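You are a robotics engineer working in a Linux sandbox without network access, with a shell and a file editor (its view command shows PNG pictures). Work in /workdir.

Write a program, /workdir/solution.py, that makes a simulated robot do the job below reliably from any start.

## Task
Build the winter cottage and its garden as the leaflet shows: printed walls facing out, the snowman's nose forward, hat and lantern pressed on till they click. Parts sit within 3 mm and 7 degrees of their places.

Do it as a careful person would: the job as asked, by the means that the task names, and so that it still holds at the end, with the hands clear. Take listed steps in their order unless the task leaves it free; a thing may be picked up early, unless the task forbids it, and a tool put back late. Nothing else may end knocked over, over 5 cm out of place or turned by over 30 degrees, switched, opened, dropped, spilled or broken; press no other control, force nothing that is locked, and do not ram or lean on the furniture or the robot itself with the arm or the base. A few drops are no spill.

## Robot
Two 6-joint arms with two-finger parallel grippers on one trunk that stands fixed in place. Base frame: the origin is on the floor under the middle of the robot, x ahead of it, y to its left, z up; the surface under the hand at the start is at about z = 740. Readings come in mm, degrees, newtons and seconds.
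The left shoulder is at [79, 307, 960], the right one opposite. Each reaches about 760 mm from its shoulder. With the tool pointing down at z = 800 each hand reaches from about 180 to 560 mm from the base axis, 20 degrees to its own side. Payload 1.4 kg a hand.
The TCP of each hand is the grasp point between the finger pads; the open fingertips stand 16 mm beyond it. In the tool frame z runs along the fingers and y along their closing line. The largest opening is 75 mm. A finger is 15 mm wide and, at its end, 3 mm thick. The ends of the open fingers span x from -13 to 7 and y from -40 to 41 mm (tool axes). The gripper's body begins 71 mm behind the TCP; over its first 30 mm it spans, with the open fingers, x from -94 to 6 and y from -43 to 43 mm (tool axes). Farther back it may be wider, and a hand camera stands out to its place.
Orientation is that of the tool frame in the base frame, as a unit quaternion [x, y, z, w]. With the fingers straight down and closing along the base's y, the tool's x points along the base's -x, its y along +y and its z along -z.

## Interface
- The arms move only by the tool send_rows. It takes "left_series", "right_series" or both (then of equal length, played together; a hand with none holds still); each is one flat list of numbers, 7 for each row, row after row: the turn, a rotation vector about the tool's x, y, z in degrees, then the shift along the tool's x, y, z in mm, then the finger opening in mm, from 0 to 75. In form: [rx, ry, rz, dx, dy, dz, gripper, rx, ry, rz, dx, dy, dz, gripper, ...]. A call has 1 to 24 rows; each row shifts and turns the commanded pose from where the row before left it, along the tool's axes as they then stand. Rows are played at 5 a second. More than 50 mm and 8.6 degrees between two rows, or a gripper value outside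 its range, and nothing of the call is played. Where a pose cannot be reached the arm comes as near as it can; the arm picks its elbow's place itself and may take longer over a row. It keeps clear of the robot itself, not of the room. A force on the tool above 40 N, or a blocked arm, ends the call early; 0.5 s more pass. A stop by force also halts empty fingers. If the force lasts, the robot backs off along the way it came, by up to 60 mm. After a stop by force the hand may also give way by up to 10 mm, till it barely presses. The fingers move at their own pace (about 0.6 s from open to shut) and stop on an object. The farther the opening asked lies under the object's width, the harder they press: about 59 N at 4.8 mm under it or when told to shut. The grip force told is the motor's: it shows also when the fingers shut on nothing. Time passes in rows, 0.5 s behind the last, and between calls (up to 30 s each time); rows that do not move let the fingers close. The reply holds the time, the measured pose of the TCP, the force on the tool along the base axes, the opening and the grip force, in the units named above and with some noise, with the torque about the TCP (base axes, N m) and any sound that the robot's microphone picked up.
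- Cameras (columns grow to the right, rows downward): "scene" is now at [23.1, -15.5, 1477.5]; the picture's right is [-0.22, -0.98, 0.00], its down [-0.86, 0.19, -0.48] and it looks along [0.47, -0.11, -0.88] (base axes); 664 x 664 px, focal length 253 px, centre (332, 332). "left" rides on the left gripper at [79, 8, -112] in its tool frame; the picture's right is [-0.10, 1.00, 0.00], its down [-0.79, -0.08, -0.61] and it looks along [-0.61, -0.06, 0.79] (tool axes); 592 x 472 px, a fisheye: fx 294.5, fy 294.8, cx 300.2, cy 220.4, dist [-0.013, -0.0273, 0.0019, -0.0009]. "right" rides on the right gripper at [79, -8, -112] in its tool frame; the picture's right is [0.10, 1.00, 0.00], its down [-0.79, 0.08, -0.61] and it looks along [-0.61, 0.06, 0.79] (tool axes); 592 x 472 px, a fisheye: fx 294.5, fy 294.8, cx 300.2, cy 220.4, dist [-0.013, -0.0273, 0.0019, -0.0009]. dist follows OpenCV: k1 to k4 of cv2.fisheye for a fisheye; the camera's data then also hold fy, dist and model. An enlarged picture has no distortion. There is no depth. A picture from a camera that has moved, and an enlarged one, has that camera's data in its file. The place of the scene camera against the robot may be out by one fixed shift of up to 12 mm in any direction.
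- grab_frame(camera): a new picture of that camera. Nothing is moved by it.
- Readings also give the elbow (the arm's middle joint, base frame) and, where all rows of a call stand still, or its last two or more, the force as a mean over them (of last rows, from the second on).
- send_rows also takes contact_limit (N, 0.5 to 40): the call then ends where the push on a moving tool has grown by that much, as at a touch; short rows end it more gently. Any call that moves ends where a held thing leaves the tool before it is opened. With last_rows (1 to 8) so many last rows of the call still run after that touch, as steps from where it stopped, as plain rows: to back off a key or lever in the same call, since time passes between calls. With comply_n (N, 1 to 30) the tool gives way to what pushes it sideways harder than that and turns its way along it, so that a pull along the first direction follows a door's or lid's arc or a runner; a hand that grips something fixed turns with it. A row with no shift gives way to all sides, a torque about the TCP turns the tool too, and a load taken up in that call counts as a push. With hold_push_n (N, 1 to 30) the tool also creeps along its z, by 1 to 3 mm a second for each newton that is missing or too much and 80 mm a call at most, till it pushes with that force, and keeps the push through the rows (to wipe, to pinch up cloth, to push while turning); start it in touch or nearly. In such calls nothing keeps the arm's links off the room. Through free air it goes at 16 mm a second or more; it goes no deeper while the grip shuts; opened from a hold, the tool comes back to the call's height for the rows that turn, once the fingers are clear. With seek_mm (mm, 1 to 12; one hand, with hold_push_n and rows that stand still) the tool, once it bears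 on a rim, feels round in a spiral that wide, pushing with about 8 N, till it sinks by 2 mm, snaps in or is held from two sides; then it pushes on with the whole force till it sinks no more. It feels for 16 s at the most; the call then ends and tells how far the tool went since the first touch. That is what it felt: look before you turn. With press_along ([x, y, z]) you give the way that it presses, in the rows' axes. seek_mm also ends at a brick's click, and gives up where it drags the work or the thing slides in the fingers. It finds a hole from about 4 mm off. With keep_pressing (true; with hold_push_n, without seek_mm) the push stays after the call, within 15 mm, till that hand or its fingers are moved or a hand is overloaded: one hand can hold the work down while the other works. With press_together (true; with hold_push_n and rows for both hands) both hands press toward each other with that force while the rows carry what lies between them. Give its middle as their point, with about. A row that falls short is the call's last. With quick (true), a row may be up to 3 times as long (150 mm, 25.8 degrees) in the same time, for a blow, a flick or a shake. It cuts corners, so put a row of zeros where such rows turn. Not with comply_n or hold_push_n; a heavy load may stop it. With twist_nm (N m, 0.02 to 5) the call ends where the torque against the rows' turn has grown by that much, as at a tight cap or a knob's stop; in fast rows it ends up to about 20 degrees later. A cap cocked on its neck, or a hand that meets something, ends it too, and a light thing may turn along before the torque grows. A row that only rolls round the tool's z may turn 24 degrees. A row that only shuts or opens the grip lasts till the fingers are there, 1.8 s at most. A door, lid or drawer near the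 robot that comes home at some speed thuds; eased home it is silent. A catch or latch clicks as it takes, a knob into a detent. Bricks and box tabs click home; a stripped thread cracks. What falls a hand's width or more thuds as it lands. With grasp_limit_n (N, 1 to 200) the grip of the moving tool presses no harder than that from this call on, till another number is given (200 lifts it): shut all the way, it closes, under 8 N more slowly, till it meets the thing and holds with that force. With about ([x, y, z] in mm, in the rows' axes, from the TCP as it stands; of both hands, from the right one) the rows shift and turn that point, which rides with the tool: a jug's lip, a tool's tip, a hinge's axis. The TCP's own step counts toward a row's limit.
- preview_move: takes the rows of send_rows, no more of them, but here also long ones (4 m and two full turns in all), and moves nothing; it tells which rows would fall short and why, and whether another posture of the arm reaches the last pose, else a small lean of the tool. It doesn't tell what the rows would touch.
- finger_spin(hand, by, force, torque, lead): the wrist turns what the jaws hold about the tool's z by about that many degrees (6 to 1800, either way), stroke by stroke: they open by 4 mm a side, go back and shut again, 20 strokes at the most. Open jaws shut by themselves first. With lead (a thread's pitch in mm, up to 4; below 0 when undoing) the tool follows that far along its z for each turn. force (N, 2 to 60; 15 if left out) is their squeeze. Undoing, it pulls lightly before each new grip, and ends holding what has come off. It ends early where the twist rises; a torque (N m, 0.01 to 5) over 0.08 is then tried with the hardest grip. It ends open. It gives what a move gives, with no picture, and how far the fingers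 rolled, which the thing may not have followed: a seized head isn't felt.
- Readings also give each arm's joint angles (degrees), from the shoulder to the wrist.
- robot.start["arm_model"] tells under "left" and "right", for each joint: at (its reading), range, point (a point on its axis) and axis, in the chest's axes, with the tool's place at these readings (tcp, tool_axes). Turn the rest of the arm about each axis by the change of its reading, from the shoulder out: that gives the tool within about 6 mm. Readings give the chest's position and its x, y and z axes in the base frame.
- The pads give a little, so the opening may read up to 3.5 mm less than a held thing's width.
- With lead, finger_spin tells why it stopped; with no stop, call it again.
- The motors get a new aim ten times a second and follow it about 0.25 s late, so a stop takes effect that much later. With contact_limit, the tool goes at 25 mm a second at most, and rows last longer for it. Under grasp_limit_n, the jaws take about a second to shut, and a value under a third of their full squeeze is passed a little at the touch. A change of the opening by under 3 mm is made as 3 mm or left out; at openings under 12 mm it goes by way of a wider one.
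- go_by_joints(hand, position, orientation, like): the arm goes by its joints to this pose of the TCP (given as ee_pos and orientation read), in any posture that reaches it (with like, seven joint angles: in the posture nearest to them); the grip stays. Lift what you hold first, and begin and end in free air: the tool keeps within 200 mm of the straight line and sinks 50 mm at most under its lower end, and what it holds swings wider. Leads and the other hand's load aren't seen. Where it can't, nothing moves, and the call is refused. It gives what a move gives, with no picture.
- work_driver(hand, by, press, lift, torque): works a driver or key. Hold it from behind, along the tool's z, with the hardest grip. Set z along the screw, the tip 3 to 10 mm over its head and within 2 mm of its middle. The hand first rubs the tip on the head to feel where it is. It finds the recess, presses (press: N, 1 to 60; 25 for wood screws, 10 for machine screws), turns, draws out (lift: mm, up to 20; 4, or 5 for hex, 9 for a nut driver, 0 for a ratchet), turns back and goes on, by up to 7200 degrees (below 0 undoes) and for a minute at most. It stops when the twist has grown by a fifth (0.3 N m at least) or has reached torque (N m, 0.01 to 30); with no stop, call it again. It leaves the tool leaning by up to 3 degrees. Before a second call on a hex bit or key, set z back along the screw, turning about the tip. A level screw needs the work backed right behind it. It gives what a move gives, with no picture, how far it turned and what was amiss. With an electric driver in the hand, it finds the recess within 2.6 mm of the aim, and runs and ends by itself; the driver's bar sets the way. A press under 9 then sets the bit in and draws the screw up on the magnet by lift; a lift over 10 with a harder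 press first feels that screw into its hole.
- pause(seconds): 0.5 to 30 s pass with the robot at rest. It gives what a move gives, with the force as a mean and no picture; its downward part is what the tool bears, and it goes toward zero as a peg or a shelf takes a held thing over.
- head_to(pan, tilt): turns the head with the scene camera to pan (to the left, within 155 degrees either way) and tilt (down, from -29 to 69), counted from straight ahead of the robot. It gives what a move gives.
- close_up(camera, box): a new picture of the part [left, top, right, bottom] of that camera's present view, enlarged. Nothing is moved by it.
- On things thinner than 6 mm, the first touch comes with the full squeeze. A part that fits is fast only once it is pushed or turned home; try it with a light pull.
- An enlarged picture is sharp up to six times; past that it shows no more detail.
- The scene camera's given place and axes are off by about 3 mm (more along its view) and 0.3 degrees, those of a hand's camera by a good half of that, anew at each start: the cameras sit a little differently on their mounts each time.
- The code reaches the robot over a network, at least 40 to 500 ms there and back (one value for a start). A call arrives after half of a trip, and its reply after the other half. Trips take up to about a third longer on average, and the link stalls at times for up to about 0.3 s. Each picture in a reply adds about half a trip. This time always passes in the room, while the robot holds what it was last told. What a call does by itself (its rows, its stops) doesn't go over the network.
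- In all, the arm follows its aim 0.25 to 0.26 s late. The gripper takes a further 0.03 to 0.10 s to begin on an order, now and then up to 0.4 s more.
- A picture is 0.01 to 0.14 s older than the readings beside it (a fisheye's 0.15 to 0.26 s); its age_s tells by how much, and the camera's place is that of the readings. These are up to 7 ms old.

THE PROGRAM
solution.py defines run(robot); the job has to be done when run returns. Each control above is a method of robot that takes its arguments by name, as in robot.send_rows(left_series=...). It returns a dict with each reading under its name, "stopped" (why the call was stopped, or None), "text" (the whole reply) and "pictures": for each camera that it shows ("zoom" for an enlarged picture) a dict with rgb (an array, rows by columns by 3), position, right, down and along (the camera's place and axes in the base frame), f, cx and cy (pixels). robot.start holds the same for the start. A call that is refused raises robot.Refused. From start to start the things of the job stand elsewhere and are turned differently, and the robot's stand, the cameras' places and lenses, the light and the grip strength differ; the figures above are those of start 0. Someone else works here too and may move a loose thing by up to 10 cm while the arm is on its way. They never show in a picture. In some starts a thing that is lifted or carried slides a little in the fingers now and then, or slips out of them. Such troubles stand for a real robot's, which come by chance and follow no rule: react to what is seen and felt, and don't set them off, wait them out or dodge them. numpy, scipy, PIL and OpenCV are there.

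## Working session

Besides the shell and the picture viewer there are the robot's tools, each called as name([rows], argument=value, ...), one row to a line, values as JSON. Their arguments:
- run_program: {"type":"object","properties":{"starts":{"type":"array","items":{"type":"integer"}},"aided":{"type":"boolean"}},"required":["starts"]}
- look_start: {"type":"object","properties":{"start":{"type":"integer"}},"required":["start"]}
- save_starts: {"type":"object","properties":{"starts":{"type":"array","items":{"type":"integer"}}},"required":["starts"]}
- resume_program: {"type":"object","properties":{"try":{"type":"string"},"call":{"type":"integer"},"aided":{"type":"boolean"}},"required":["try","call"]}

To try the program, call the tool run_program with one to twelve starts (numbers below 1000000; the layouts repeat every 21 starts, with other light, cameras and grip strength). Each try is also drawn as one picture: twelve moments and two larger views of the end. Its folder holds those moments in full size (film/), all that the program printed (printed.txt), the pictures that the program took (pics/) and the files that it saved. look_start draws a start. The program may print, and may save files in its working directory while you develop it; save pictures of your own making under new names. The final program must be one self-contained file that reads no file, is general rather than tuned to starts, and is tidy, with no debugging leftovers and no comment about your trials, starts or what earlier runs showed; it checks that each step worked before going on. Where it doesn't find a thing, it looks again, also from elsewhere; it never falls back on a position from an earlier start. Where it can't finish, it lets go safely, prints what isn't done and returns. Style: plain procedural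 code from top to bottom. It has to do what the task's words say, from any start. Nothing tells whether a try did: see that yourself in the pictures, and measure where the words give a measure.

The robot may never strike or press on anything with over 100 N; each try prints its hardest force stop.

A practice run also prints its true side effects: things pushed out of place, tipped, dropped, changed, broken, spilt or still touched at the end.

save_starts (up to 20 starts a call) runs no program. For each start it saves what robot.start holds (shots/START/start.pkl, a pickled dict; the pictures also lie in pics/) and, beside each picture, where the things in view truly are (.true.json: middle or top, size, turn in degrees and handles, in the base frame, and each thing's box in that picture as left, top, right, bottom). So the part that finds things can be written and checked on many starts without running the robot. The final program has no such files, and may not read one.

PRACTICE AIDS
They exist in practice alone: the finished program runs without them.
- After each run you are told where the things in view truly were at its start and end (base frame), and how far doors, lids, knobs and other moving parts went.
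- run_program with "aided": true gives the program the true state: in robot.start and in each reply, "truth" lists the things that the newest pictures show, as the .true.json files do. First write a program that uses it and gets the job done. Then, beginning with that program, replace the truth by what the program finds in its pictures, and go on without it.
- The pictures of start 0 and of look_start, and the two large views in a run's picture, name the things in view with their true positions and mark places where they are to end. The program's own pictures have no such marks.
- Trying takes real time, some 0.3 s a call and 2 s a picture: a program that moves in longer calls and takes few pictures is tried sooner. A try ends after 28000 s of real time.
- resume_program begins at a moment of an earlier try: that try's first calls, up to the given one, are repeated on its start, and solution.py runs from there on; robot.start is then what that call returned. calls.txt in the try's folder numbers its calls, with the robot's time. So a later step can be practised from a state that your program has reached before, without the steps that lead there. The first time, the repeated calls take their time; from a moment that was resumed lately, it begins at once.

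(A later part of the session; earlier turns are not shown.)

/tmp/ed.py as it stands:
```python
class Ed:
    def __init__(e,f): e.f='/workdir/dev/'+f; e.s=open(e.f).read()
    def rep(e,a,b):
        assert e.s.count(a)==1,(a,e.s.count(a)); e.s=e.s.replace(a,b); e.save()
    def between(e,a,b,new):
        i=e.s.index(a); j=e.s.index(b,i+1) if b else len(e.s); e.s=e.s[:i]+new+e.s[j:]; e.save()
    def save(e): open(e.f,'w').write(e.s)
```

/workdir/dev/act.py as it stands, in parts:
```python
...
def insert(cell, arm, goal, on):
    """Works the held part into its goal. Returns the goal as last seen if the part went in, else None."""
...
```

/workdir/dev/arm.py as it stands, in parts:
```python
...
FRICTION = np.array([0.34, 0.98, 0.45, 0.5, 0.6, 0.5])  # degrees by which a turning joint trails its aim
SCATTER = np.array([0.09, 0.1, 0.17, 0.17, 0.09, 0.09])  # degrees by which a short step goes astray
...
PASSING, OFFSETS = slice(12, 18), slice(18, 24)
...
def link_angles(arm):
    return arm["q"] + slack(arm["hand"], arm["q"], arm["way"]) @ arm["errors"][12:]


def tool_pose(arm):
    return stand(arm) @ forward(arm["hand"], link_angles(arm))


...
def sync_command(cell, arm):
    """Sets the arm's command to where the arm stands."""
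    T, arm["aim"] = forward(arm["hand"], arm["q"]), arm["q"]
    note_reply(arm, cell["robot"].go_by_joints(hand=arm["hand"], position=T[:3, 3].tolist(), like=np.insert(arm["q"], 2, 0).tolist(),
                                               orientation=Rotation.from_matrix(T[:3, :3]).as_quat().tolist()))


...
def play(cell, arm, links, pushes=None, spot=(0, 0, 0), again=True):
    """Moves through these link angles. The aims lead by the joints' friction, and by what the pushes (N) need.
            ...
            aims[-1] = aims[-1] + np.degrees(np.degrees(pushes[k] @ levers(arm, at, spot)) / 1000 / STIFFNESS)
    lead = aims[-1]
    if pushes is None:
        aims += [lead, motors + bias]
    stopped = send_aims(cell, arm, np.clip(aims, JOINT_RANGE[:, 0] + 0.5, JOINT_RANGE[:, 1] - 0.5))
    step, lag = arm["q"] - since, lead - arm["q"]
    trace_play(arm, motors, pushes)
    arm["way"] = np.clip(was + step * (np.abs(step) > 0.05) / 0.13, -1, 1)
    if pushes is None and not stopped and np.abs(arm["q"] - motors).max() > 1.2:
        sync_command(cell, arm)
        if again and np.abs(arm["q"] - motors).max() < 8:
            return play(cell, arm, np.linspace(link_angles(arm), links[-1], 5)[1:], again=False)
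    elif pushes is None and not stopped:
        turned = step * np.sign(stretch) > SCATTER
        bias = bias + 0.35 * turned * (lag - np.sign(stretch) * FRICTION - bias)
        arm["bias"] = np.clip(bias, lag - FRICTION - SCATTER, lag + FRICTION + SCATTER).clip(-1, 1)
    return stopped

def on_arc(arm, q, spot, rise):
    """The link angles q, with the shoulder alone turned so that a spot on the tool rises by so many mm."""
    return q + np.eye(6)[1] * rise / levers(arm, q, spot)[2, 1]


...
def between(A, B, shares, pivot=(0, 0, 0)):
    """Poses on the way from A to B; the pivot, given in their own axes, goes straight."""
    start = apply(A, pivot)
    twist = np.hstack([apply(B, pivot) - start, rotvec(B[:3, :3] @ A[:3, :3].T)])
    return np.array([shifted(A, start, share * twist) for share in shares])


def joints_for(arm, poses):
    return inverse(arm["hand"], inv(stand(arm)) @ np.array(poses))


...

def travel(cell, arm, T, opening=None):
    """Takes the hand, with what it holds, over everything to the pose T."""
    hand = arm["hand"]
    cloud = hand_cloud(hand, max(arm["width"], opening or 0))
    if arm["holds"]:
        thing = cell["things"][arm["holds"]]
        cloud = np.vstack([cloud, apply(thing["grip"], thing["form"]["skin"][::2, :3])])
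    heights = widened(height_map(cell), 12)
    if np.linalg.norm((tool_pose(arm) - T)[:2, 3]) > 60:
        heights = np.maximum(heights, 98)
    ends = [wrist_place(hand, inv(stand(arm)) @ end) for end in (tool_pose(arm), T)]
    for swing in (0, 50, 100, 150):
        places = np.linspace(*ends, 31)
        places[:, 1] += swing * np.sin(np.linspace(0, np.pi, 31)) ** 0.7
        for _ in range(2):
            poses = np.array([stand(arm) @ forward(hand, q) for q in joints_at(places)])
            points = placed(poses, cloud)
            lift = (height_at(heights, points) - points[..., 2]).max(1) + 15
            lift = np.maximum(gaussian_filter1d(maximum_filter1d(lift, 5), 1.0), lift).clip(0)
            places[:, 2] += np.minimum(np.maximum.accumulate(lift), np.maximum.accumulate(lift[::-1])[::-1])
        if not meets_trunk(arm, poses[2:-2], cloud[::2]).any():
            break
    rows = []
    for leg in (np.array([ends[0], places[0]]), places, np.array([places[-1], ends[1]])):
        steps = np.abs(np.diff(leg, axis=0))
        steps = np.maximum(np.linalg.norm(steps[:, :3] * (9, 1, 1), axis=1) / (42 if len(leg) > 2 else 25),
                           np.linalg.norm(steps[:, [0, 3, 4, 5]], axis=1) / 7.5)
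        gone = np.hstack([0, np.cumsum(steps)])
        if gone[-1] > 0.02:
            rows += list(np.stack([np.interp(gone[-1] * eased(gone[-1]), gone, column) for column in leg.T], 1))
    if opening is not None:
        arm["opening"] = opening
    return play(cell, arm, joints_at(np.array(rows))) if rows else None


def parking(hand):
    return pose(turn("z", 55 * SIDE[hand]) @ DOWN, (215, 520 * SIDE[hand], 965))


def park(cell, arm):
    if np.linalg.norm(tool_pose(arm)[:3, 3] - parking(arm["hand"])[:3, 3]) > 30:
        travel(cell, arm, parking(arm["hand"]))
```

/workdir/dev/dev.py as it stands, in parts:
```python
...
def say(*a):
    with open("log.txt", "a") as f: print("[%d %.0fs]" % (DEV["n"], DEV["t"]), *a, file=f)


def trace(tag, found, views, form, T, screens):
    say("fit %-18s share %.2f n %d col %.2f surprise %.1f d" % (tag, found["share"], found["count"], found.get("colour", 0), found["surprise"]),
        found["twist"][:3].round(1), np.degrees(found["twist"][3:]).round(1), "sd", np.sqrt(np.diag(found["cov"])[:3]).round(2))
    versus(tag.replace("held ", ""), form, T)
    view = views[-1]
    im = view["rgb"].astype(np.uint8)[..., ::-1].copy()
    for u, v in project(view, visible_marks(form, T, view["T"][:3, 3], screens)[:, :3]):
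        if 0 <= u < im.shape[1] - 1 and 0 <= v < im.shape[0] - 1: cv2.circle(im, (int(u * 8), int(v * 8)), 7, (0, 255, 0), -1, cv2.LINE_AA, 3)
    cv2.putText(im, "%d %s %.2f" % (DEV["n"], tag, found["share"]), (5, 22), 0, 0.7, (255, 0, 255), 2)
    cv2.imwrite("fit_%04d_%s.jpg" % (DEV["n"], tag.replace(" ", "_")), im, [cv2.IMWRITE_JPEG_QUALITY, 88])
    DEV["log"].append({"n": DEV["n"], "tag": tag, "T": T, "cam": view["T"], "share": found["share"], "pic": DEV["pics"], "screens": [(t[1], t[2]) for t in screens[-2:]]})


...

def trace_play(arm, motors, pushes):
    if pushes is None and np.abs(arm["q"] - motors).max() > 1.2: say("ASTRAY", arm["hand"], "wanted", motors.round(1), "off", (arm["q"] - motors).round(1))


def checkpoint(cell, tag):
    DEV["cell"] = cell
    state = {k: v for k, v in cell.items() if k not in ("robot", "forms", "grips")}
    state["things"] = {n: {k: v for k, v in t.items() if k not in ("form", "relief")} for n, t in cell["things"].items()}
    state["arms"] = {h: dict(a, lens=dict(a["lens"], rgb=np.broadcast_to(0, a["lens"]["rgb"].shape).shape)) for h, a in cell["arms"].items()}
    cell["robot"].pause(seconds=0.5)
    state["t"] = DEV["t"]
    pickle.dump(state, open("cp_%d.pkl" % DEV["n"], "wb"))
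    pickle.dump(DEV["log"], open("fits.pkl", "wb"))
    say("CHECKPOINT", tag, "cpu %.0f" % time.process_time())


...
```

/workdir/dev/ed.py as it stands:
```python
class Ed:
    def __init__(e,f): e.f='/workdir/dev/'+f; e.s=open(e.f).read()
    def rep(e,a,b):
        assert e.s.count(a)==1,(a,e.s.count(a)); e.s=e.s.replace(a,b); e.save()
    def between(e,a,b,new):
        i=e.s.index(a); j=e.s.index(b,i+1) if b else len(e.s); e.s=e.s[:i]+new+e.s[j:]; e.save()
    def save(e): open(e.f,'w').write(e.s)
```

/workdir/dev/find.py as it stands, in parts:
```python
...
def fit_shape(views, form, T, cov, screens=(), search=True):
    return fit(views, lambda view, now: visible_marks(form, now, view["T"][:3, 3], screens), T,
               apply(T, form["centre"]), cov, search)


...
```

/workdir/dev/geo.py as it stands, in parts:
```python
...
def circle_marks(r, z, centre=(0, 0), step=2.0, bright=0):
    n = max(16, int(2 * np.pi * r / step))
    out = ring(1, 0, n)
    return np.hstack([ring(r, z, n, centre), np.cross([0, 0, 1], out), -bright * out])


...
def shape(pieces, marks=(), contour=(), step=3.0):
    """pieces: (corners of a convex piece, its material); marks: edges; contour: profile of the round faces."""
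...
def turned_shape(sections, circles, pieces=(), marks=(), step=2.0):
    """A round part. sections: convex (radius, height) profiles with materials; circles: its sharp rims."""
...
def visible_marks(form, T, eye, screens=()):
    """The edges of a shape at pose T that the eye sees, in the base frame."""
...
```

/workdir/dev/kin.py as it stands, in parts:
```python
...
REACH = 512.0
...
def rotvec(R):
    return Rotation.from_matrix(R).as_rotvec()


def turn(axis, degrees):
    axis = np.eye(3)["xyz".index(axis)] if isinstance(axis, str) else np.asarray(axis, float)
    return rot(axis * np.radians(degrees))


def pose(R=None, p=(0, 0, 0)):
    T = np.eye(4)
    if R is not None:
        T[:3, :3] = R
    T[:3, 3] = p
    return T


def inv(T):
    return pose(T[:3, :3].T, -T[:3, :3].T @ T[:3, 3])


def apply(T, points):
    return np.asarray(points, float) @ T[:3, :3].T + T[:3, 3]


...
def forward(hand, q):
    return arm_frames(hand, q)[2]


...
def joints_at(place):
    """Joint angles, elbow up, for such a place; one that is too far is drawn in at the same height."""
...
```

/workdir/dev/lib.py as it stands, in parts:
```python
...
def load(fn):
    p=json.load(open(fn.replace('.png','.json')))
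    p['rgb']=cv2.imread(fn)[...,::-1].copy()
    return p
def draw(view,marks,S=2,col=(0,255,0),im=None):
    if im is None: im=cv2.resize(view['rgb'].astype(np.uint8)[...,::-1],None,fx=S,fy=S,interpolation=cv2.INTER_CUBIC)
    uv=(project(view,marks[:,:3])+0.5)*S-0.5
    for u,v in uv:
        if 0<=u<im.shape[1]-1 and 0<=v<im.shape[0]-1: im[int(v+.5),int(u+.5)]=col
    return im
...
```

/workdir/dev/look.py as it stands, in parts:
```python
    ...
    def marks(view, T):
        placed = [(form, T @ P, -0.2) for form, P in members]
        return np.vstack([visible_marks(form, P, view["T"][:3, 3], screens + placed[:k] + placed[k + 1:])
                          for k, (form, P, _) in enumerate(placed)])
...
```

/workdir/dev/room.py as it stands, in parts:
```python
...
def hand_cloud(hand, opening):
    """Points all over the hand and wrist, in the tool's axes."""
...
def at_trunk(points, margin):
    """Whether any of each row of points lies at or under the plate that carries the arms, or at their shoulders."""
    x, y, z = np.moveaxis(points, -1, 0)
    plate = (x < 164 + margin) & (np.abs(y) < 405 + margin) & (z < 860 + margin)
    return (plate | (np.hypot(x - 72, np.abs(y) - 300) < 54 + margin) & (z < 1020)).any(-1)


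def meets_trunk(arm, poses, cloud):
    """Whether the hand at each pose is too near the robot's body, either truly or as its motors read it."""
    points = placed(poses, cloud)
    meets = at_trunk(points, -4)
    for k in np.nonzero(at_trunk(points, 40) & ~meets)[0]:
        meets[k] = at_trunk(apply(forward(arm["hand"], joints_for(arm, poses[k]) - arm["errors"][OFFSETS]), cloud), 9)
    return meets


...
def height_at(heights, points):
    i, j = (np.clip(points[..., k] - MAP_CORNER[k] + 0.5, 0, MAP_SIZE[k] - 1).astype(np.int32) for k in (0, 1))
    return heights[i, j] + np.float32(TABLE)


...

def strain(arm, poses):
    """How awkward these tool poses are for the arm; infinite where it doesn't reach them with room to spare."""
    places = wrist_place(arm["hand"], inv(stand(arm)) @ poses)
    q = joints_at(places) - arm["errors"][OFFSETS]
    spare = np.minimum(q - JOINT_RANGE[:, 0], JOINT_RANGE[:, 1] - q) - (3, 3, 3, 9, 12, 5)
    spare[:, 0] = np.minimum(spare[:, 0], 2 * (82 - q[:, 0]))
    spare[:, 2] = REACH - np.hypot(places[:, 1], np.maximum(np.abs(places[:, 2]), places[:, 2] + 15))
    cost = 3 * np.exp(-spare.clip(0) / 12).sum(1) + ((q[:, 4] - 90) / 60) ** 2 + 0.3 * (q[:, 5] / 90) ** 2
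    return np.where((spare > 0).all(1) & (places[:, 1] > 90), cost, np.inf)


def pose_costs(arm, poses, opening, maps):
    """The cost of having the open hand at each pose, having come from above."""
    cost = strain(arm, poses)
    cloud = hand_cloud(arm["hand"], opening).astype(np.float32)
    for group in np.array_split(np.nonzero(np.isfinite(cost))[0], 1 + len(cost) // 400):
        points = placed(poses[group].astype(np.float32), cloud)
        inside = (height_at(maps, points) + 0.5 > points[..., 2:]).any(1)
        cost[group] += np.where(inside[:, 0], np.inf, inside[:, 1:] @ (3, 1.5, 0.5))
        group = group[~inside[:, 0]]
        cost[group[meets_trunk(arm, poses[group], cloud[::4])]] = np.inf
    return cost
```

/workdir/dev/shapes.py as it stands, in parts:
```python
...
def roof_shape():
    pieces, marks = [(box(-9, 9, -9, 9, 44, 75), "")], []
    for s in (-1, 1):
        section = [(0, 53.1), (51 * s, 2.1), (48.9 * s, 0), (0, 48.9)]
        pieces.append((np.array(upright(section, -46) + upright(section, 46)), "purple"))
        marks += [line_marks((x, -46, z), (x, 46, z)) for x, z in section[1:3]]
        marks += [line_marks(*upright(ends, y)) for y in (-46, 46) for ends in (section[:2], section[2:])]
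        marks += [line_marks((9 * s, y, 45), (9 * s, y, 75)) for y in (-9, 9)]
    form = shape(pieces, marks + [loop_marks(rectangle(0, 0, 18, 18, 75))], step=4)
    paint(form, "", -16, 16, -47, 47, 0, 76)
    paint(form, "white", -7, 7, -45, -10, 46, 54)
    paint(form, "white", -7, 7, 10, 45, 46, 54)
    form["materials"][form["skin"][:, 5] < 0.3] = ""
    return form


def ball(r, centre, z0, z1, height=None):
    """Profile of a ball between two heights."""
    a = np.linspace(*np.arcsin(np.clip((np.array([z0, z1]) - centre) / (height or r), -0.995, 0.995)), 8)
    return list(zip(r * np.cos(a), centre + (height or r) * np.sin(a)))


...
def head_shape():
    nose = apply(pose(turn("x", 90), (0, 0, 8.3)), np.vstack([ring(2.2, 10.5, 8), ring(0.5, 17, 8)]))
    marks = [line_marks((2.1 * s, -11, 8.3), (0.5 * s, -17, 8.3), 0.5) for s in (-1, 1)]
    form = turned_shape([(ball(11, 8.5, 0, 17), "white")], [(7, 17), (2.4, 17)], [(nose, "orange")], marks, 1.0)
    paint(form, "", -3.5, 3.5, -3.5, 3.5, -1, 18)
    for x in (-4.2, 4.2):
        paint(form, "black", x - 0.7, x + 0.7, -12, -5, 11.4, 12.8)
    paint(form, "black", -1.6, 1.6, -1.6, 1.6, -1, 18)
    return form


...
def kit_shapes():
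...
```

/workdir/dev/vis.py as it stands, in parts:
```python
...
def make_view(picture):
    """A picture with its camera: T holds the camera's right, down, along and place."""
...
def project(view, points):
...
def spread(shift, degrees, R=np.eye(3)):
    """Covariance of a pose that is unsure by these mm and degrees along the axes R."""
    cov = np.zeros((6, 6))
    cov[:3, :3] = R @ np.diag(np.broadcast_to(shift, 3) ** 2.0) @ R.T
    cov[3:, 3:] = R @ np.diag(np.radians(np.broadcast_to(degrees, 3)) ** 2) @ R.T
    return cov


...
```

View /workdir/pics/a.png

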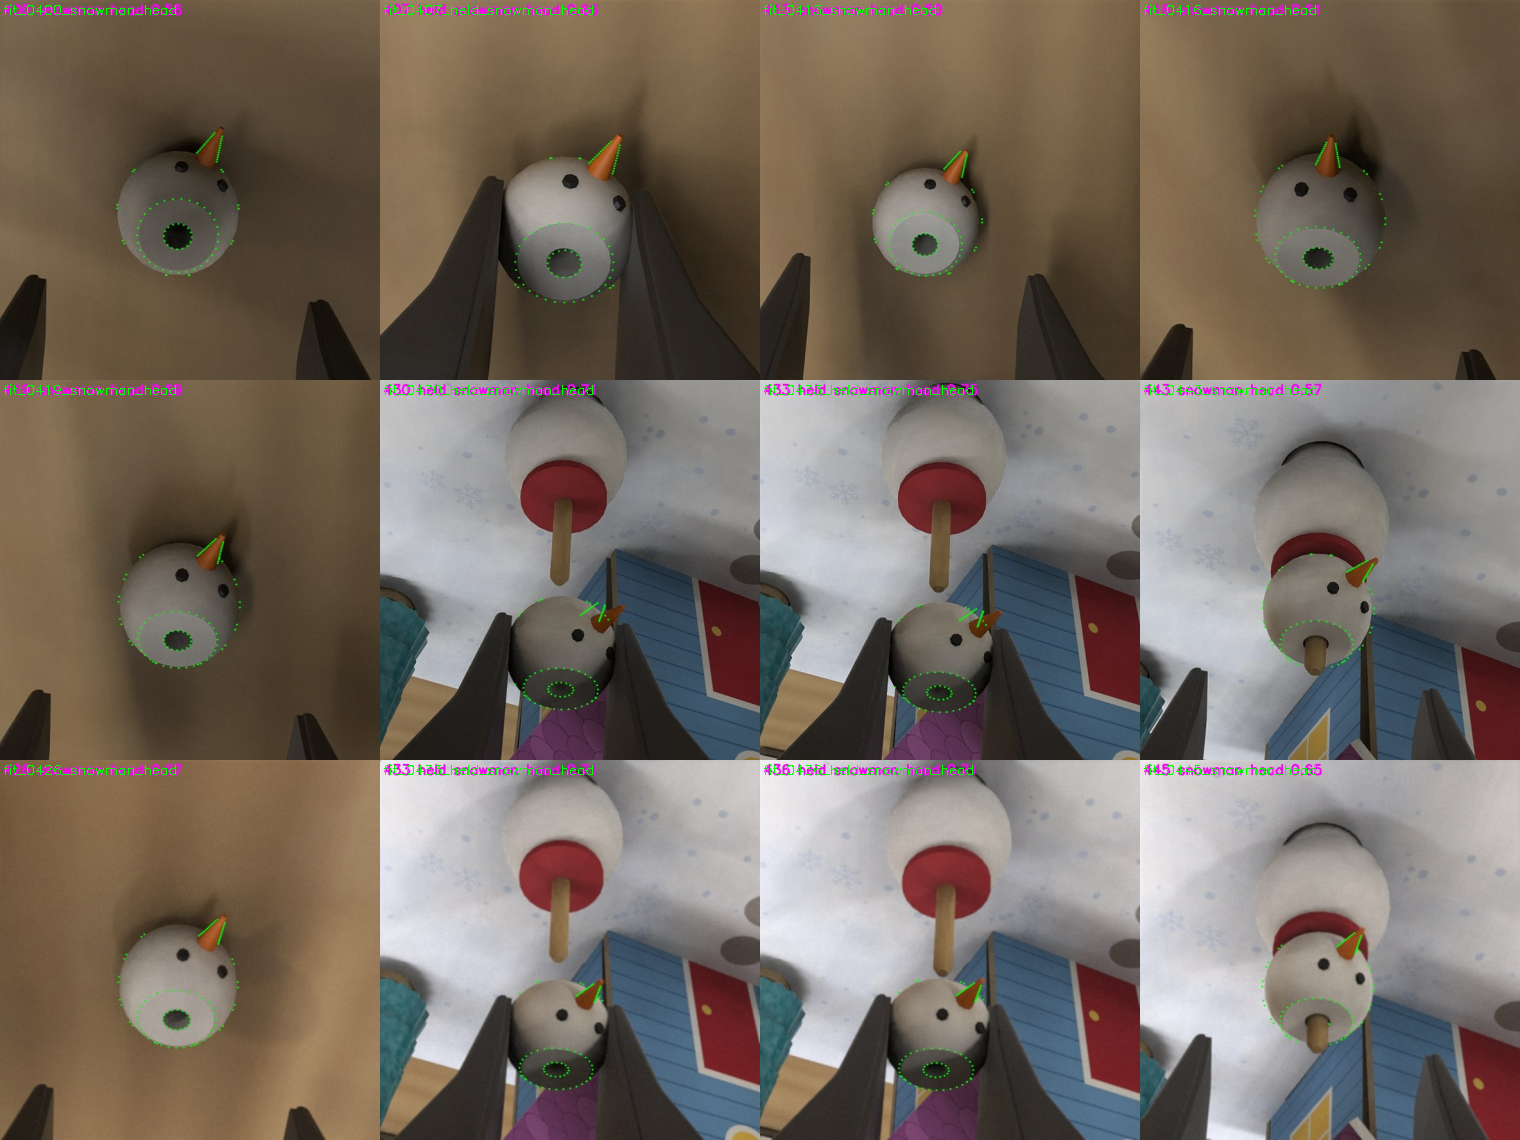

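```bash
cd /workdir; for s in 0 2 3 13; do grep -B3 "RESULT.*True" runs/025_start$s/log.txt | grep "fit " | grep -v "fit base\|held" | sed 's/^\[[0-9]* [0-9]*s\] fit //; s/ sd .*//; s/share //; s/surprise/su/; s/  */ /g; s/\[ /[/g; s/ \]/]/g'; done | sort | awk '{print}' | cut -c1-90
```

```text
door gable 0.45 n 196 col 0.00 su 2.6 d [1. 0. 2.5] [-0.3 -2.6 -0.3]
door gable 0.71 n 173 col 0.00 su 0.9 d [-0.1 -0.3 1.3] [-0.8 0. -0.1]
door gable 0.79 n 177 col 0.00 su 2.0 d [-1.1 -0.2 2.1] [-0.8 0.3 -0.1]
door gable 0.85 n 176 col 0.00 su 1.8 d [0.8 -0.4 3.] [0.2 -0. -0.1]
fence 1 0.57 n 179 col 0.33 su 2.3 d [0.1 -0.4 5.1] [-1. 1.3 -0.4]
fence 1 0.71 n 180 col 0.05 su 0.6 d [-0.1 -0.2 0.6] [0. 0.2 0.2]
fence 1 0.72 n 188 col 0.13 su 0.5 d [-0.1 -0.2 0.6] [0. 0.2 0.1]
fence 1 0.73 n 183 col 0.68 su 1.1 d [-0.2 0.6 0.5] [-0.1 0.1 -0.1]
fence 2 0.59 n 196 col 0.68 su 2.7 d [-0.4 -1.5 0.5] [-0.1 -0.5 -0.2]
fence 2 0.60 n 179 col 0.64 su 0.7 d [-0.2 0.3 -0.6] [-0.1 -0.4 0.1]
fence 2 0.64 n 198 col 0.68 su 1.6 d [-0.2 -0.9 1.3] [0.1 0.2 -0.2]
fence 2 0.66 n 196 col 0.66 su 1.4 d [-0.2 -0.8 0.9] [-0.1 -0.6 0.1]
fence 3 0.50 n 138 col 0.19 su 1.7 d [-0.6 0.1 0.9] [0.1 0.9 -0.6]
fence 3 0.50 n 146 col 0.18 su 2.0 d [0.9 0.1 -1.6] [-1.2 1.2 -0.3]
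fence 3 0.55 n 129 col 0.06 su 0.5 d [0.2 -0. 0.4] [0.3 0.1 0.]
fence 3 0.71 n 181 col 0.67 su 0.8 d [0.3 -0.2 0.6] [-0.1 -0.2 0.2]
fence 4 0.61 n 226 col 0.68 su 0.6 d [0. -0. 0.9] [0.6 0.1 -0.2]
fence 4 0.66 n 180 col 0.36 su 0.6 d [0.2 0. -0.2] [-0.1 -0. -0.2]
fence 4 0.70 n 180 col 0.24 su 0.8 d [-0.4 -0.2 0.8] [0.1 -0.1 0.2]
gate post 1 0.86 n 88 col 0.84 su 1.0 d [0. -0.4 0.2] [-0. -0. 0.3]
gate post 1 0.87 n 90 col 0.63 su 0.8 d [-0.3 -0.3 0.5] [0.1 0.2 0.]
gate post 1 0.88 n 88 col 0.83 su 2.0 d [-0.5 -1.1 -0.7] [-0.2 -0.3 0.1]
gate post 1 0.88 n 88 col 0.84 su 0.7 d [0. -0.4 0.1] [-0. 0.1 0.1]
gate post 2 0.77 n 84 col 0.63 su 0.6 d [-0.3 -0.3 0.1] [0.2 0.1 0.]
gate post 2 0.83 n 84 col 0.64 su 1.0 d [-0.5 -0.3 -0.1] [0. 0.1 -0.]
gate post 2 0.86 n 85 col 0.63 su 0.8 d [0.1 -0.2 -0.2] [0.2 0.1 0.3]
gate post 2 0.89 n 85 col 0.87 su 0.8 d [-0.1 -0.4 0.] [0.3 -0.1 0.2]
gold tree 0.61 n 123 col 0.75 su 1.2 d [-0.1 0.5 0.4] [0.5 1. 0.]
gold tree 0.67 n 93 col 0.35 su 1.2 d [-0.3 0.2 2.6] [0.8 0.3 0.]
gold tree 0.70 n 87 col 0.41 su 1.0 d [0.5 0.1 0.8] [-0.1 0.6 -0.]
gold tree 0.75 n 88 col 0.27 su 0.4 d [0.1 -0. 0.6] [0.5 0.2 -0.]
green tree 0.26 n 164 col 0.79 su 2.6 d [-0.3 1.5 -0.2] [-0. 0.6 0.]
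green tree 0.48 n 164 col 0.84 su 1.3 d [0. 0.5 -0.3] [0.2 -1.4 0.]
green tree 0.55 n 162 col 0.66 su 2.8 d [-0.7 1.2 4.9] [0.5 -0.3 0.]
green tree 0.57 n 166 col 0.81 su 1.6 d [0.3 0.7 1.2] [0.5 -1.3 -0.]
hat 0.78 n 115 col 0.76 su 2.3 d [0.9 -0.7 1.2] [0.9 -1.4 0.]
hat 0.82 n 127 col 0.58 su 1.5 d [-0.1 0.7 0.1] [-0.3 -1.1 0.]
hat 0.89 n 112 col 0.62 su 1.6 d [0.6 0.4 0.8] [0.5 -1.6 0.]
hat 0.91 n 114 col 0.69 su 1.8 d [0.1 0.8 1.1] [0.5 -1.6 0.]
lamp post 0.59 n 163 col 0.57 su 1.2 d [0.3 -0.4 1.4] [-0.3 -1.1 -0.]
lamp post 0.60 n 159 col 0.64 su 0.7 d [0.2 -0.1 1.6] [-0.3 -0.3 0.]
lamp post 0.60 n 161 col 0.68 su 1.6 d [-0. -0.9 0.3] [-0.3 -0.7 0.]
lamp post 0.62 n 160 col 0.66 su 0.6 d [0.1 -0.3 -0.4] [-0.3 -0.1 -0.]
lantern 0.53 n 71 col 0.57 su 1.7 d [-0.7 0.6 -1.9] [-0.2 0. 0.]
lantern 0.53 n 74 col 0.82 su 1.1 d [-0.5 -0.4 -1.] [0.2 -0.1 -0.]
lantern 0.58 n 39 col 0.02 su 0.7 d [0. -0.3 0.9] [-0.5 -0. -0.]
lantern 0.66 n 42 col 0.60 su 1.5 d [0.7 0.3 1.4] [-0.6 -0.6 -0.]
roof 0.75 n 237 col 0.65 su 1.9 d [-1.1 -0. 0.] [0.1 0.2 0.1]
roof 0.77 n 369 col 0.91 su 4.3 d [1.1 -0.3 -3.7] [-0.7 5.3 0.3]
roof 0.82 n 362 col 0.94 su 0.7 d [-0.1 0.3 -0.9] [0.3 0.1 0.1]
roof 0.85 n 362 col 0.96 su 1.2 d [-0.7 0.2 -0.5] [0.1 0. -0.]
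side wall 1 0.86 n 225 col 0.00 su 1.7 d [-0. 1. 0.1] [-0.2 0.3 0.]
side wall 1 0.86 n 67 col 0.00 su 1.2 d [-0. -0.3 2.4] [1. -0.1 0.1]
side wall 1 0.88 n 127 col 0.00 su 1.1 d [-0. -0.6 0.9] [-0.1 0.1 -0.1]
side wall 1 0.92 n 123 col 0.00 su 0.5 d [-0.1 -0.2 0.6] [0. 0. -0.1]
side wall 2 0.61 n 169 col 0.00 su 1.8 d [-0.2 1.1 0.1] [-0.1 0. 0.]
side wall 2 0.71 n 110 col 0.00 su 1.1 d [-0. -0.2 1.1] [-1.3 0.3 0.1]
side wall 2 0.93 n 106 col 0.00 su 1.8 d [-0.1 -1. 2.3] [0. -0. -0.1]
side wall 2 0.94 n 107 col 0.00 su 2.4 d [-0.1 -1.4 1.8] [0. -0.1 -0.1]
snowman body 0.66 n 152 col 0.34 su 0.8 d [-0.4 0.1 -0.4] [0.5 -0.6 -0.]
snowman body 0.69 n 162 col 0.27 su 0.8 d [-0.1 -0.4 -0.8] [0.2 -0.4 -0.]
snowman body 0.71 n 146 col 0.31 su 2.1 d [-1.1 0.5 -1.] [0.6 -0.6 -0.]
snowman body 0.73 n 146 col 0.31 su 2.0 d [0.4 -1. -0.7] [0.9 -0.6 0.]
snowman head 0.57 n 76 col 0.31 su 2.9 d [-0.2 0.8 1.3] [0. 0.8 -9.6]
snowman head 0.65 n 76 col 0.29 su 1.2 d [-0.1 0.6 0.5] [-0.5 0.8 -0.8]
snowman head 0.71 n 77 col 0.14 su 0.9 d [0.1 0. 0.5] [0.6 1. -1.3]
snowman head 0.73 n 79 col 0.18 su 1.7 d [0.3 -0.8 -0.2] [0.5 1.3 0.8]
tea light 0.62 n 130 col 0.25 su 0.9 d [-0.2 0.5 -0.5] [0. -0.1 -0.]
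tea light 0.70 n 130 col 0.77 su 0.9 d [-0.1 -0.5 0.6] [0. 0.1 0.]
tea light 0.71 n 131 col 0.07 su 0.8 d [0.1 0.5 0.6] [-0.1 -0.2 0.]
tea light 0.76 n 132 col 0.16 su 0.4 d [0.1 -0. -0.9] [0.1 0.2 -0.]
teal tree 0.57 n 140 col 0.81 su 1.4 d [-0.5 0.7 -0.1] [-0.1 -0.2 -0.]
teal tree 0.60 n 130 col 0.87 su 1.3 d [0. -0.7 0.2] [-0.9 0.6 0.]
teal tree 0.61 n 131 col 0.87 su 0.9 d [-0.1 -0.3 -0.2] [0.2 1. -0.]
teal tree 0.69 n 126 col 0.61 su 1.7 d [0.1 -0. 0.6] [0. -2.5 0.]
window gable 0.81 n 277 col 0.00 su 0.6 d [-0.1 0.1 1.2] [0.2 -0.3 0.1]
window gable 0.88 n 253 col 0.00 su 0.5 d [0.2 0. -0.4] [0. -0. 0.1]
window gable 0.89 n 278 col 0.00 su 1.5 d [-0.6 0.4 2.2] [1. -0. 0.]
```

```bash
cd /workdir; cat /tmp/s4.py; cat /tmp/pl2.py; ls runs | grep -E "^(004|010)" | tr '\n' ' '
```

```text
import sys,time;sys.path.insert(0,'/workdir/dev')
from lib import *
F=kit_shapes();cells={}
names={'cottage roof':'roof','battery tea light':'tea light','green paper tree':'green tree','teal paper tree':'teal tree','gold paper tree':'gold tree','snowman body':'snowman body','snowman head':'snowman head','door gable':'door gable'}
for i in (map(int,sys.argv[1:]) if len(sys.argv)>1 else range(20)):
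    v,w=survey_views(i);cell={'forms':F,'things':{}};t=time.time();L=layout(i)
    T=find_base(cell,v);b=[t for t in L if 'base' in t['name']][0]
    TB=pose(turn('z',heading(T)),b['centre'][:2]+[758]);D=TB@inv(T);v['T']=D@v['T'];w['T']=D@w['T']
    add_thing(cell,'base','base',TB);find_rack(cell,v);find_holder(cell,v);find_leaflet(cell,w)
    s='%d %.1fs b%.0f/%.0f'%(i,time.time()-t,heading(T),b['yaw'])
    for k in ['roof','green tree','teal tree','snowman body','tea light','gold tree','snowman head','lamp post','lantern','hat']:
        add_thing(cell,k,k,None);sc,T,on=find_part(cell,v,k);cell['things'][k].update(T=T if sc>0.25 else None,on=on)
        s+=' %s %.2f%s'%(k.split()[-1][:4] if 'snow' in k else k[:4],sc,'H' if on else 'L' if T is not None and T[2,2]<.9 else '')
    for t_ in L:
        if t_['name'] in names:
            th=cell['things'][names[t_['name']]]
            if th['T'] is None: s+=' MISS';continue
            e=np.linalg.norm(apply(th['T'],th['form']['centre'])[:2]-t_['centre'][:2]);ye=(heading(th['T'])-t_['yaw']+180)%360-180
            if th['kind']=='roof': ye=(ye+90)%180-90
            if e>3 or (th['kind'] not in ROUND and abs(ye)>5): s+=' ERR %s %.0fmm %.0fdeg'%(th['kind'],e,ye)
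    print(s,'%.1fs'%(time.time()-t));cells[i]={k:(th['kind'],th['T'],th['on']) for k,th in cell['things'].items()}
    if len(sys.argv)>1:
        im=None
        for th in standing(cell).values(): im=draw(v,visible_marks(th['form'],th['T'],v['T'][:3,3]),1,im=im)
        cv2.imwrite('/workdir/pics/a.png',im[:900])
if len(sys.argv)==1: pickle.dump(cells,open('/tmp/cells.pkl','wb'))
import sys; sys.path.insert(0,'/tmp')
from pl import *
dx=float(sys.argv[1])
for i in (map(int,sys.argv[2:]) if len(sys.argv)>2 else range(20)):
    cell=mk(i);s='%d:'%i;t=time.time()
    for a in cell['arms'].values(): a['errors'][0]=dx
    for name,on,P in building_steps():
        th=cell['things'][name]
        s+=' '+''.join(w[:2] for w in name.split())+'='
        if th['kind'] in WALLS:
            for b,pl in (('base',P),('rack',inv(cell['things']['rack']['T'])@th['T'])):
                d=plan_drag(cell,b,name,pl)
                if d: s+='[%s %s %.0f %.0f]'%(b,d['handle'],(d['to']-cell['things'][b]['T'])[0,3],heading(d['to'])-heading(cell['things'][b]['T'])); move_board(cell,b,d['to'])
        goal=cell['things'][on]['T']@P
        if th['T'] is None: s+='?'
        for leg in range(4 if th['T'] is not None else 0):
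            m=plan_move(cell,name,goal)
            if m is None:
                maps=room_maps(cell,[name])
                s+='NONE(%d,%d)'%tuple(np.isfinite(grip_costs(cell,th['kind'],T,9,maps)[0]).sum() for T in (th['T'],goal));break
            G=inv(th['T'])@m['tool']
            s+='%s%s%.0f/%.0f'%(m['hand'][0].upper(),'e'*bool(th['kind']=='fence' and abs(G[1,1])<.5),np.degrees(np.arccos(-G[2,2])),m['cost'])
            th['T']=m['to']
            if m['on']=='goal': break
            s+='>'
        th['T']=goal; th['on']='base'
    print(' '.join(w for w in s.split(' ') if not __import__('re').fullmatch(r'\w+=[LR]\d+/[0-5]',w)),'%.0fs'%(time.time()-t),flush=True)
004_start1 004_start12 004_start13 004_start2 004_start3 004_start5 004_start6 004_start7 010_start0 010_start10 010_start11 010_start14 010_start15 010_start16 010_start17 010_start18 010_start19 010_start4 010_start8 010_start9 
```

```bash
cd /tmp; python3 s4.py | sed 's/^\([0-9]*\) [0-9.]*s b[-0-9/]*/\1/; s/ 0\././g'; cat /tmp/pl.py | head -14; grep -n "def survey_views" -A14 /workdir/dev/lib.py
```

```text
0 roof.92 gree.77 teal.78 body.68 tea .62 gold.75 head.67 lamp.64 lant.51L hat.69 5.5s
1 roof.96 gree.87 teal.95 body.65 tea .62 gold.76 head.74 lamp.69 lant.44L hat.79 6.5s
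2 roof.86 gree.77 teal.68 body.60 tea .36 gold.74 head.56 lamp.82H lant.58L hat.44 6.8s
3 roof.80 gree.93 teal.93 body.63 tea .30 gold.79 head.48 lamp.21 lant.54L hat.69 6.9s
4 roof.69 gree.52 teal.93 body.60 tea .41 gold.76 head.59 lamp.65 lant.47L hat.64 6.4s
5 roof.91 gree.78 teal 1.07H body.43L tea .73 gold.78 head.62 lamp.60 lant.58L hat.69 6.0s
6 roof.91 gree.77 teal.92 body.61 tea .47 gold.76 head.67 lamp.63 lant.60L hat.73 6.2s
7 roof.68 gree.59 teal.84 body.60 tea .27 gold.75 head.53 lamp.69 lant.50L hat.63 6.4s
8 roof.82 gree.84H teal.77 body.64 tea .33 gold.74 head.50 lamp.60 lant.53L hat.80 6.2s
9 roof.86 gree.72 teal.70 body.63 tea .61 gold.71 head.57 lamp.51 lant.49L hat.66 6.1s
10 roof.57 gree.65 teal.87 body.56 tea .48 gold.65 head.62 lamp.60 lant.56L hat.31 6.4s
11 roof.94 gree.90 teal.68 body.71 tea .45 gold.84 head.72 lamp.67 lant.64L hat.74 6.0s
12 roof.88 gree.84 teal.78 body.74 tea .44 gold.86 head.84 lamp.59 lant.57L hat.72 6.3s
13 roof.85 gree.87 teal.96 body.64 tea .48 gold.58 head.74 lamp.63 lant.53L hat.70 6.1s
14 roof.94 gree.85 teal.71 body.64 tea .48 gold.78 head.39L lamp.65 lant.54L hat.74 ERR snowman head 0mm -177deg 5.9s
15 roof.93 gree.70 teal.75 body.72 tea .43 gold.76 head.60 lamp.65 lant.60L hat.66 5.4s
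16 roof.90 gree.57 teal 1.12H body.58 tea .35 gold.77 head.69 lamp.69 lant.60L hat.65 6.0s
17 roof.94 gree.86 teal.99 body.56 tea .62 gold.78 head.51 lamp.65 lant.63L hat.69 5.5s
18 roof.85 gree.69 teal.77 body.69 tea .55 gold.77 head.67 lamp.60 lant.48L hat.67 6.4s
19 roof.92 gree.52 teal.93 body.65 tea .44 gold.43 head.21 lamp.57 lant.48L hat.63 MISS 6.7s
import sys,time;sys.path.insert(0,'/workdir/dev')
from lib import *
F=kit_shapes();C=pickle.load(open('/tmp/cells.pkl','rb'));GR={}
start=pickle.load(open('/workdir/shots/0/start.pkl','rb'))
def mk(i):
    cell={'forms':F,'things':{},'grips':GR,'arms':{h:new_arm(start,h) for h in SIDE}}
    for k,(kind,T,on) in C[i].items(): add_thing(cell,k,kind,T,on)
    ys=np.hstack([apply(t['T'],t['form']['corners'])[:,1] for t in standing(cell).values()])
    cell['band']=(ys.min()-25,ys.max()+25)
    return cell
if __name__=='__main__':
  for i in (map(int,sys.argv[1:]) if len(sys.argv)>1 else range(20)):
    cell=mk(i);s='%d:'%i;t=time.time()
    for name,on,P in building_steps():
50:def survey_views(i):
51-    d=glob.glob(f'/workdir/runs/0[01][04]_start{i}')[0]
52-    return mosaic([make_view(load(f)) for f in sorted(glob.glob(d+'/pics/*zoom.png'))]),make_view(load(sorted(glob.glob(d+'/pics/*scene.png'))[-1]))
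```

```bash
cd /workdir; rm -rf dev_old2; cp -r dev dev_old2; cd dev; python3 - <<'EOF'
from ed import Ed
# ---- arm
e=Ed('arm.py')
e.between('''    if pushes is None and not stopped and np.abs(arm["q"] - motors).max() > 1.2:''','''def on_arc(''','''    if pushes is not None or stopped:
        return stopped
    miss = inv(forward(arm["hand"], motors)) @ forward(arm["hand"], arm["q"])
    miss = max(np.linalg.norm(miss[:3, 3]), 3 * np.degrees(np.linalg.norm(rotvec(miss[:3, :3]))))
    if miss > 5.5:
        say("ASTRAY", arm["hand"], "wanted", motors.round(1), "off", (arm["q"] - motors).round(1), round(miss, 1))
        sync_command(cell, arm)
        if again:
            return play(cell, arm, np.linspace(link_angles(arm), links[-1], 5)[1:], again=False) if miss < 40 else "fell short"
    else:
        turned, slipped = step * np.sign(stretch) > SCATTER, (step * stretch <= 0) & (np.abs(step) > 0.12)
        bias = bias + 0.35 * turned * (lag - np.sign(stretch) * FRICTION - bias) - 0.4 * slipped * step
        arm["bias"] = np.clip(bias, lag - FRICTION - SCATTER, lag + FRICTION + SCATTER).clip(-1, 1)
    return None


''')
e.rep('''    trace_play(arm, motors, pushes)
''','')
e.rep('''def travel(cell, arm, T, opening=None):
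    """Takes the hand, with what it holds, over everything to the pose T."""
    hand = arm["hand"]
    cloud = hand_cloud(hand, max(arm["width"], opening or 0))
''','''def route(cell, arm, T, opening, gap):
    """Link angles, row by row, that take the hand with what it holds to the pose T, by this gap over everything."""
    hand = arm["hand"]
    cloud = hand_cloud(hand, max(arm["width"], opening))
''')
e.rep('.max(1) + 15\n','.max(1) + gap\n')
e.rep('''    rows = []
    for leg in (np.array([ends[0], places[0]]), places, np.array([places[-1], ends[1]])):''','''    places[3:-3, 1] = np.minimum(places[3:-3, 1], np.sqrt((REACH - 6) ** 2 - places[3:-3, 2] ** 2))
    rows = [ends[0]]
    for leg in (np.array([ends[0], places[0]]), places, np.array([places[-1], ends[1]])):''')
e.rep('''    if opening is not None:
        arm["opening"] = opening
    return play(cell, arm, joints_at(np.array(rows))) if rows else None
''','''    return joints_at(np.array(rows[1:] or rows))


def travel(cell, arm, T, opening=None):
    """Takes the hand to the pose T; after a stop it goes on higher up. Tells whether it got there."""
    if opening is not None:
        arm["opening"] = opening
    return any(not play(cell, arm, route(cell, arm, T, arm["opening"], gap)) for gap in (15, 35, 60))
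''')
e.rep('''def park(cell, arm):
    if np.linalg.norm(tool_pose(arm)[:3, 3] - parking(arm["hand"])[:3, 3]) > 30:
        travel(cell, arm, parking(arm["hand"]))
''','''def park(cell, but=None):
    """Takes the hands out of the way."""
    for hand, arm in cell["arms"].items():
        if arm is not but and np.linalg.norm(tool_pose(arm)[:3, 3] - parking(hand)[:3, 3]) > 30:
            travel(cell, arm, parking(hand))
''')
e=Ed('dev.py')
e.between('def trace_play','def checkpoint','')
e.rep('''"cpu %.0f" % time.process_time())''','''"cpu %.0f" % time.process_time(), "MB", __import__("resource").getrusage(0).ru_maxrss // 1024)''')
# ---- room
e=Ed('room.py')
e.rep('''def strain(arm, poses):
    """How awkward these tool poses are for the arm; infinite where it doesn't reach them with room to spare."""''','''def strain(arm, poses, leeway=0):
    """How awkward these tool poses are for the arm; infinite where it doesn't reach them with room to spare."""''')
e.rep('(spare > 0).all(1) & (places[:, 1] > 90)','(spare > -leeway * np.array([1, 1, 4, 2, 2, 1])).all(1) & (places[:, 1] > 90 - 5 * leeway)')
e.rep('''def pose_costs(arm, poses, opening, maps):
    """The cost of having the open hand at each pose, having come from above."""
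    cost = strain(arm, poses)''','''def pose_costs(arm, poses, opening, maps, leeway=0):
    """The cost of having the open hand at each pose, having come from above. Leeway eases the margins of a plan."""
    cost = strain(arm, poses, leeway)''')
e.rep('inside = (height_at(maps, points) + 0.5 > points[..., 2:]).any(1)','inside = (height_at(maps, points) + 0.5 - 0.5 * leeway > points[..., 2:]).any(1)')
e.rep('cost[group[meets_trunk(arm, poses[group], cloud[::4])]] = np.inf','cost[group[meets_trunk(arm, poses[group], cloud[::4], leeway)]] = np.inf')
e.rep('def meets_trunk(arm, poses, cloud):','def meets_trunk(arm, poses, cloud, leeway=0):')
e.rep('meets = at_trunk(points, -4)','meets = at_trunk(points, -2 - leeway)')
e.rep('''        meets[k] = at_trunk(apply(forward(arm["hand"], joints_for(arm, poses[k]) - arm["errors"][OFFSETS]), cloud), 9)''','''        read = forward(arm["hand"], joints_for(arm, poses[k]) - arm["errors"][OFFSETS])
        meets[k] = at_trunk(apply(read, cloud), 10 - 1.5 * leeway)''')
# ---- shapes: eyes
e=Ed('shapes.py')
e.rep('''    form = turned_shape([(ball(11, 8.5, 0, 17), "white")]''','''    for s in (-1, 1):
        eye = pose(turn("z", 24 * s) @ turn("x", 71), (0, 0, 8.5))
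        rim = circle_marks(1.25, 11.15, bright=-1)
        marks.append(np.hstack([apply(eye, rim[:, :3]), rim[:, 3:] @ np.kron(np.eye(2), eye[:3, :3].T)]))
    form = turned_shape([(ball(11, 8.5, 0, 17), "white")]''')
EOF
cat > /tmp/t2.py <<'EOF'
import sys; sys.path.insert(0,'/workdir/dev')
from lib import *
F=kit_shapes()
def picfile(run,l): return [f for f in sorted(glob.glob(run+'/pics/*.png')) if not os.path.basename(f).startswith('000')][l['pic']-1]
ims=[]
for run in ('025_start3','025_start13'):
    run='/workdir/runs/'+run
    L=pickle.load(open(run+'/fits.pkl','rb'))
    fs=sorted([f for f in glob.glob(run+'/pics/*.png') if not os.path.basename(f).startswith('000')],key=lambda f:int(os.path.basename(f).split('_')[0]))
    for l in L:
        if 'head' in l['tag'] and (l['n'] in (400,416,430,443,426,433) ):
            v=dict(make_view(load(fs[l['pic']-1])),T=l['cam'])
            T=l['T']
            f=fit_shape([v],F['snowman head'],T,spread(0.7,(1.5,1.5,10),T[:3,:3]))
            print(l['n'],l['tag'],round(l['share'],2),round(f['share'],2),f['twist'][:3],np.degrees(f['twist'][3:]))
            im=draw(v,visible_marks(F['snowman head'],f['T'],v['T'][:3,3]),2)
            uv=project(v,apply(T,F['snowman head']['centre']))*2
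            a=np.clip(uv-220,0,im.shape[0]-440).astype(int)
            ims.append(im[a[1]:a[1]+440,a[0]:a[0]+440])
ims=ims[:6]
cv2.imwrite('/workdir/pics/a.png',np.vstack([np.hstack(ims[:3]),np.hstack(ims[3:6])]))
EOF
python3 /tmp/t2.py
```

```text
400 snowman head 0.56 0.53 [ 0.04 -0.01 -0.29] [-0.08  0.12 -0.3 ]
416 snowman head 0.61 0.69 [ 0.12  0.19 -0.29] [-1.16  0.9   0.28]
430 held snowman head 0.71 0.69 [ 0.25  0.49 -0.13] [-0.32  0.49 -9.66]
433 held snowman head 0.75 0.68 [ 0.16  0.44 -0.05] [ 0.08  0.48 -9.04]
443 snowman head 0.57 0.57 [-0.15 -0.08 -0.39] [-0.19  0.63 -2.69]
426 snowman head 0.67 0.64 [-0.08 -0.21 -0.36] [ 0.91  0.42 -0.27]
433 held snowman head 0.71 0.64 [ 0.16 -0.04 -0.07] [-0.4   0.48  0.04]
```

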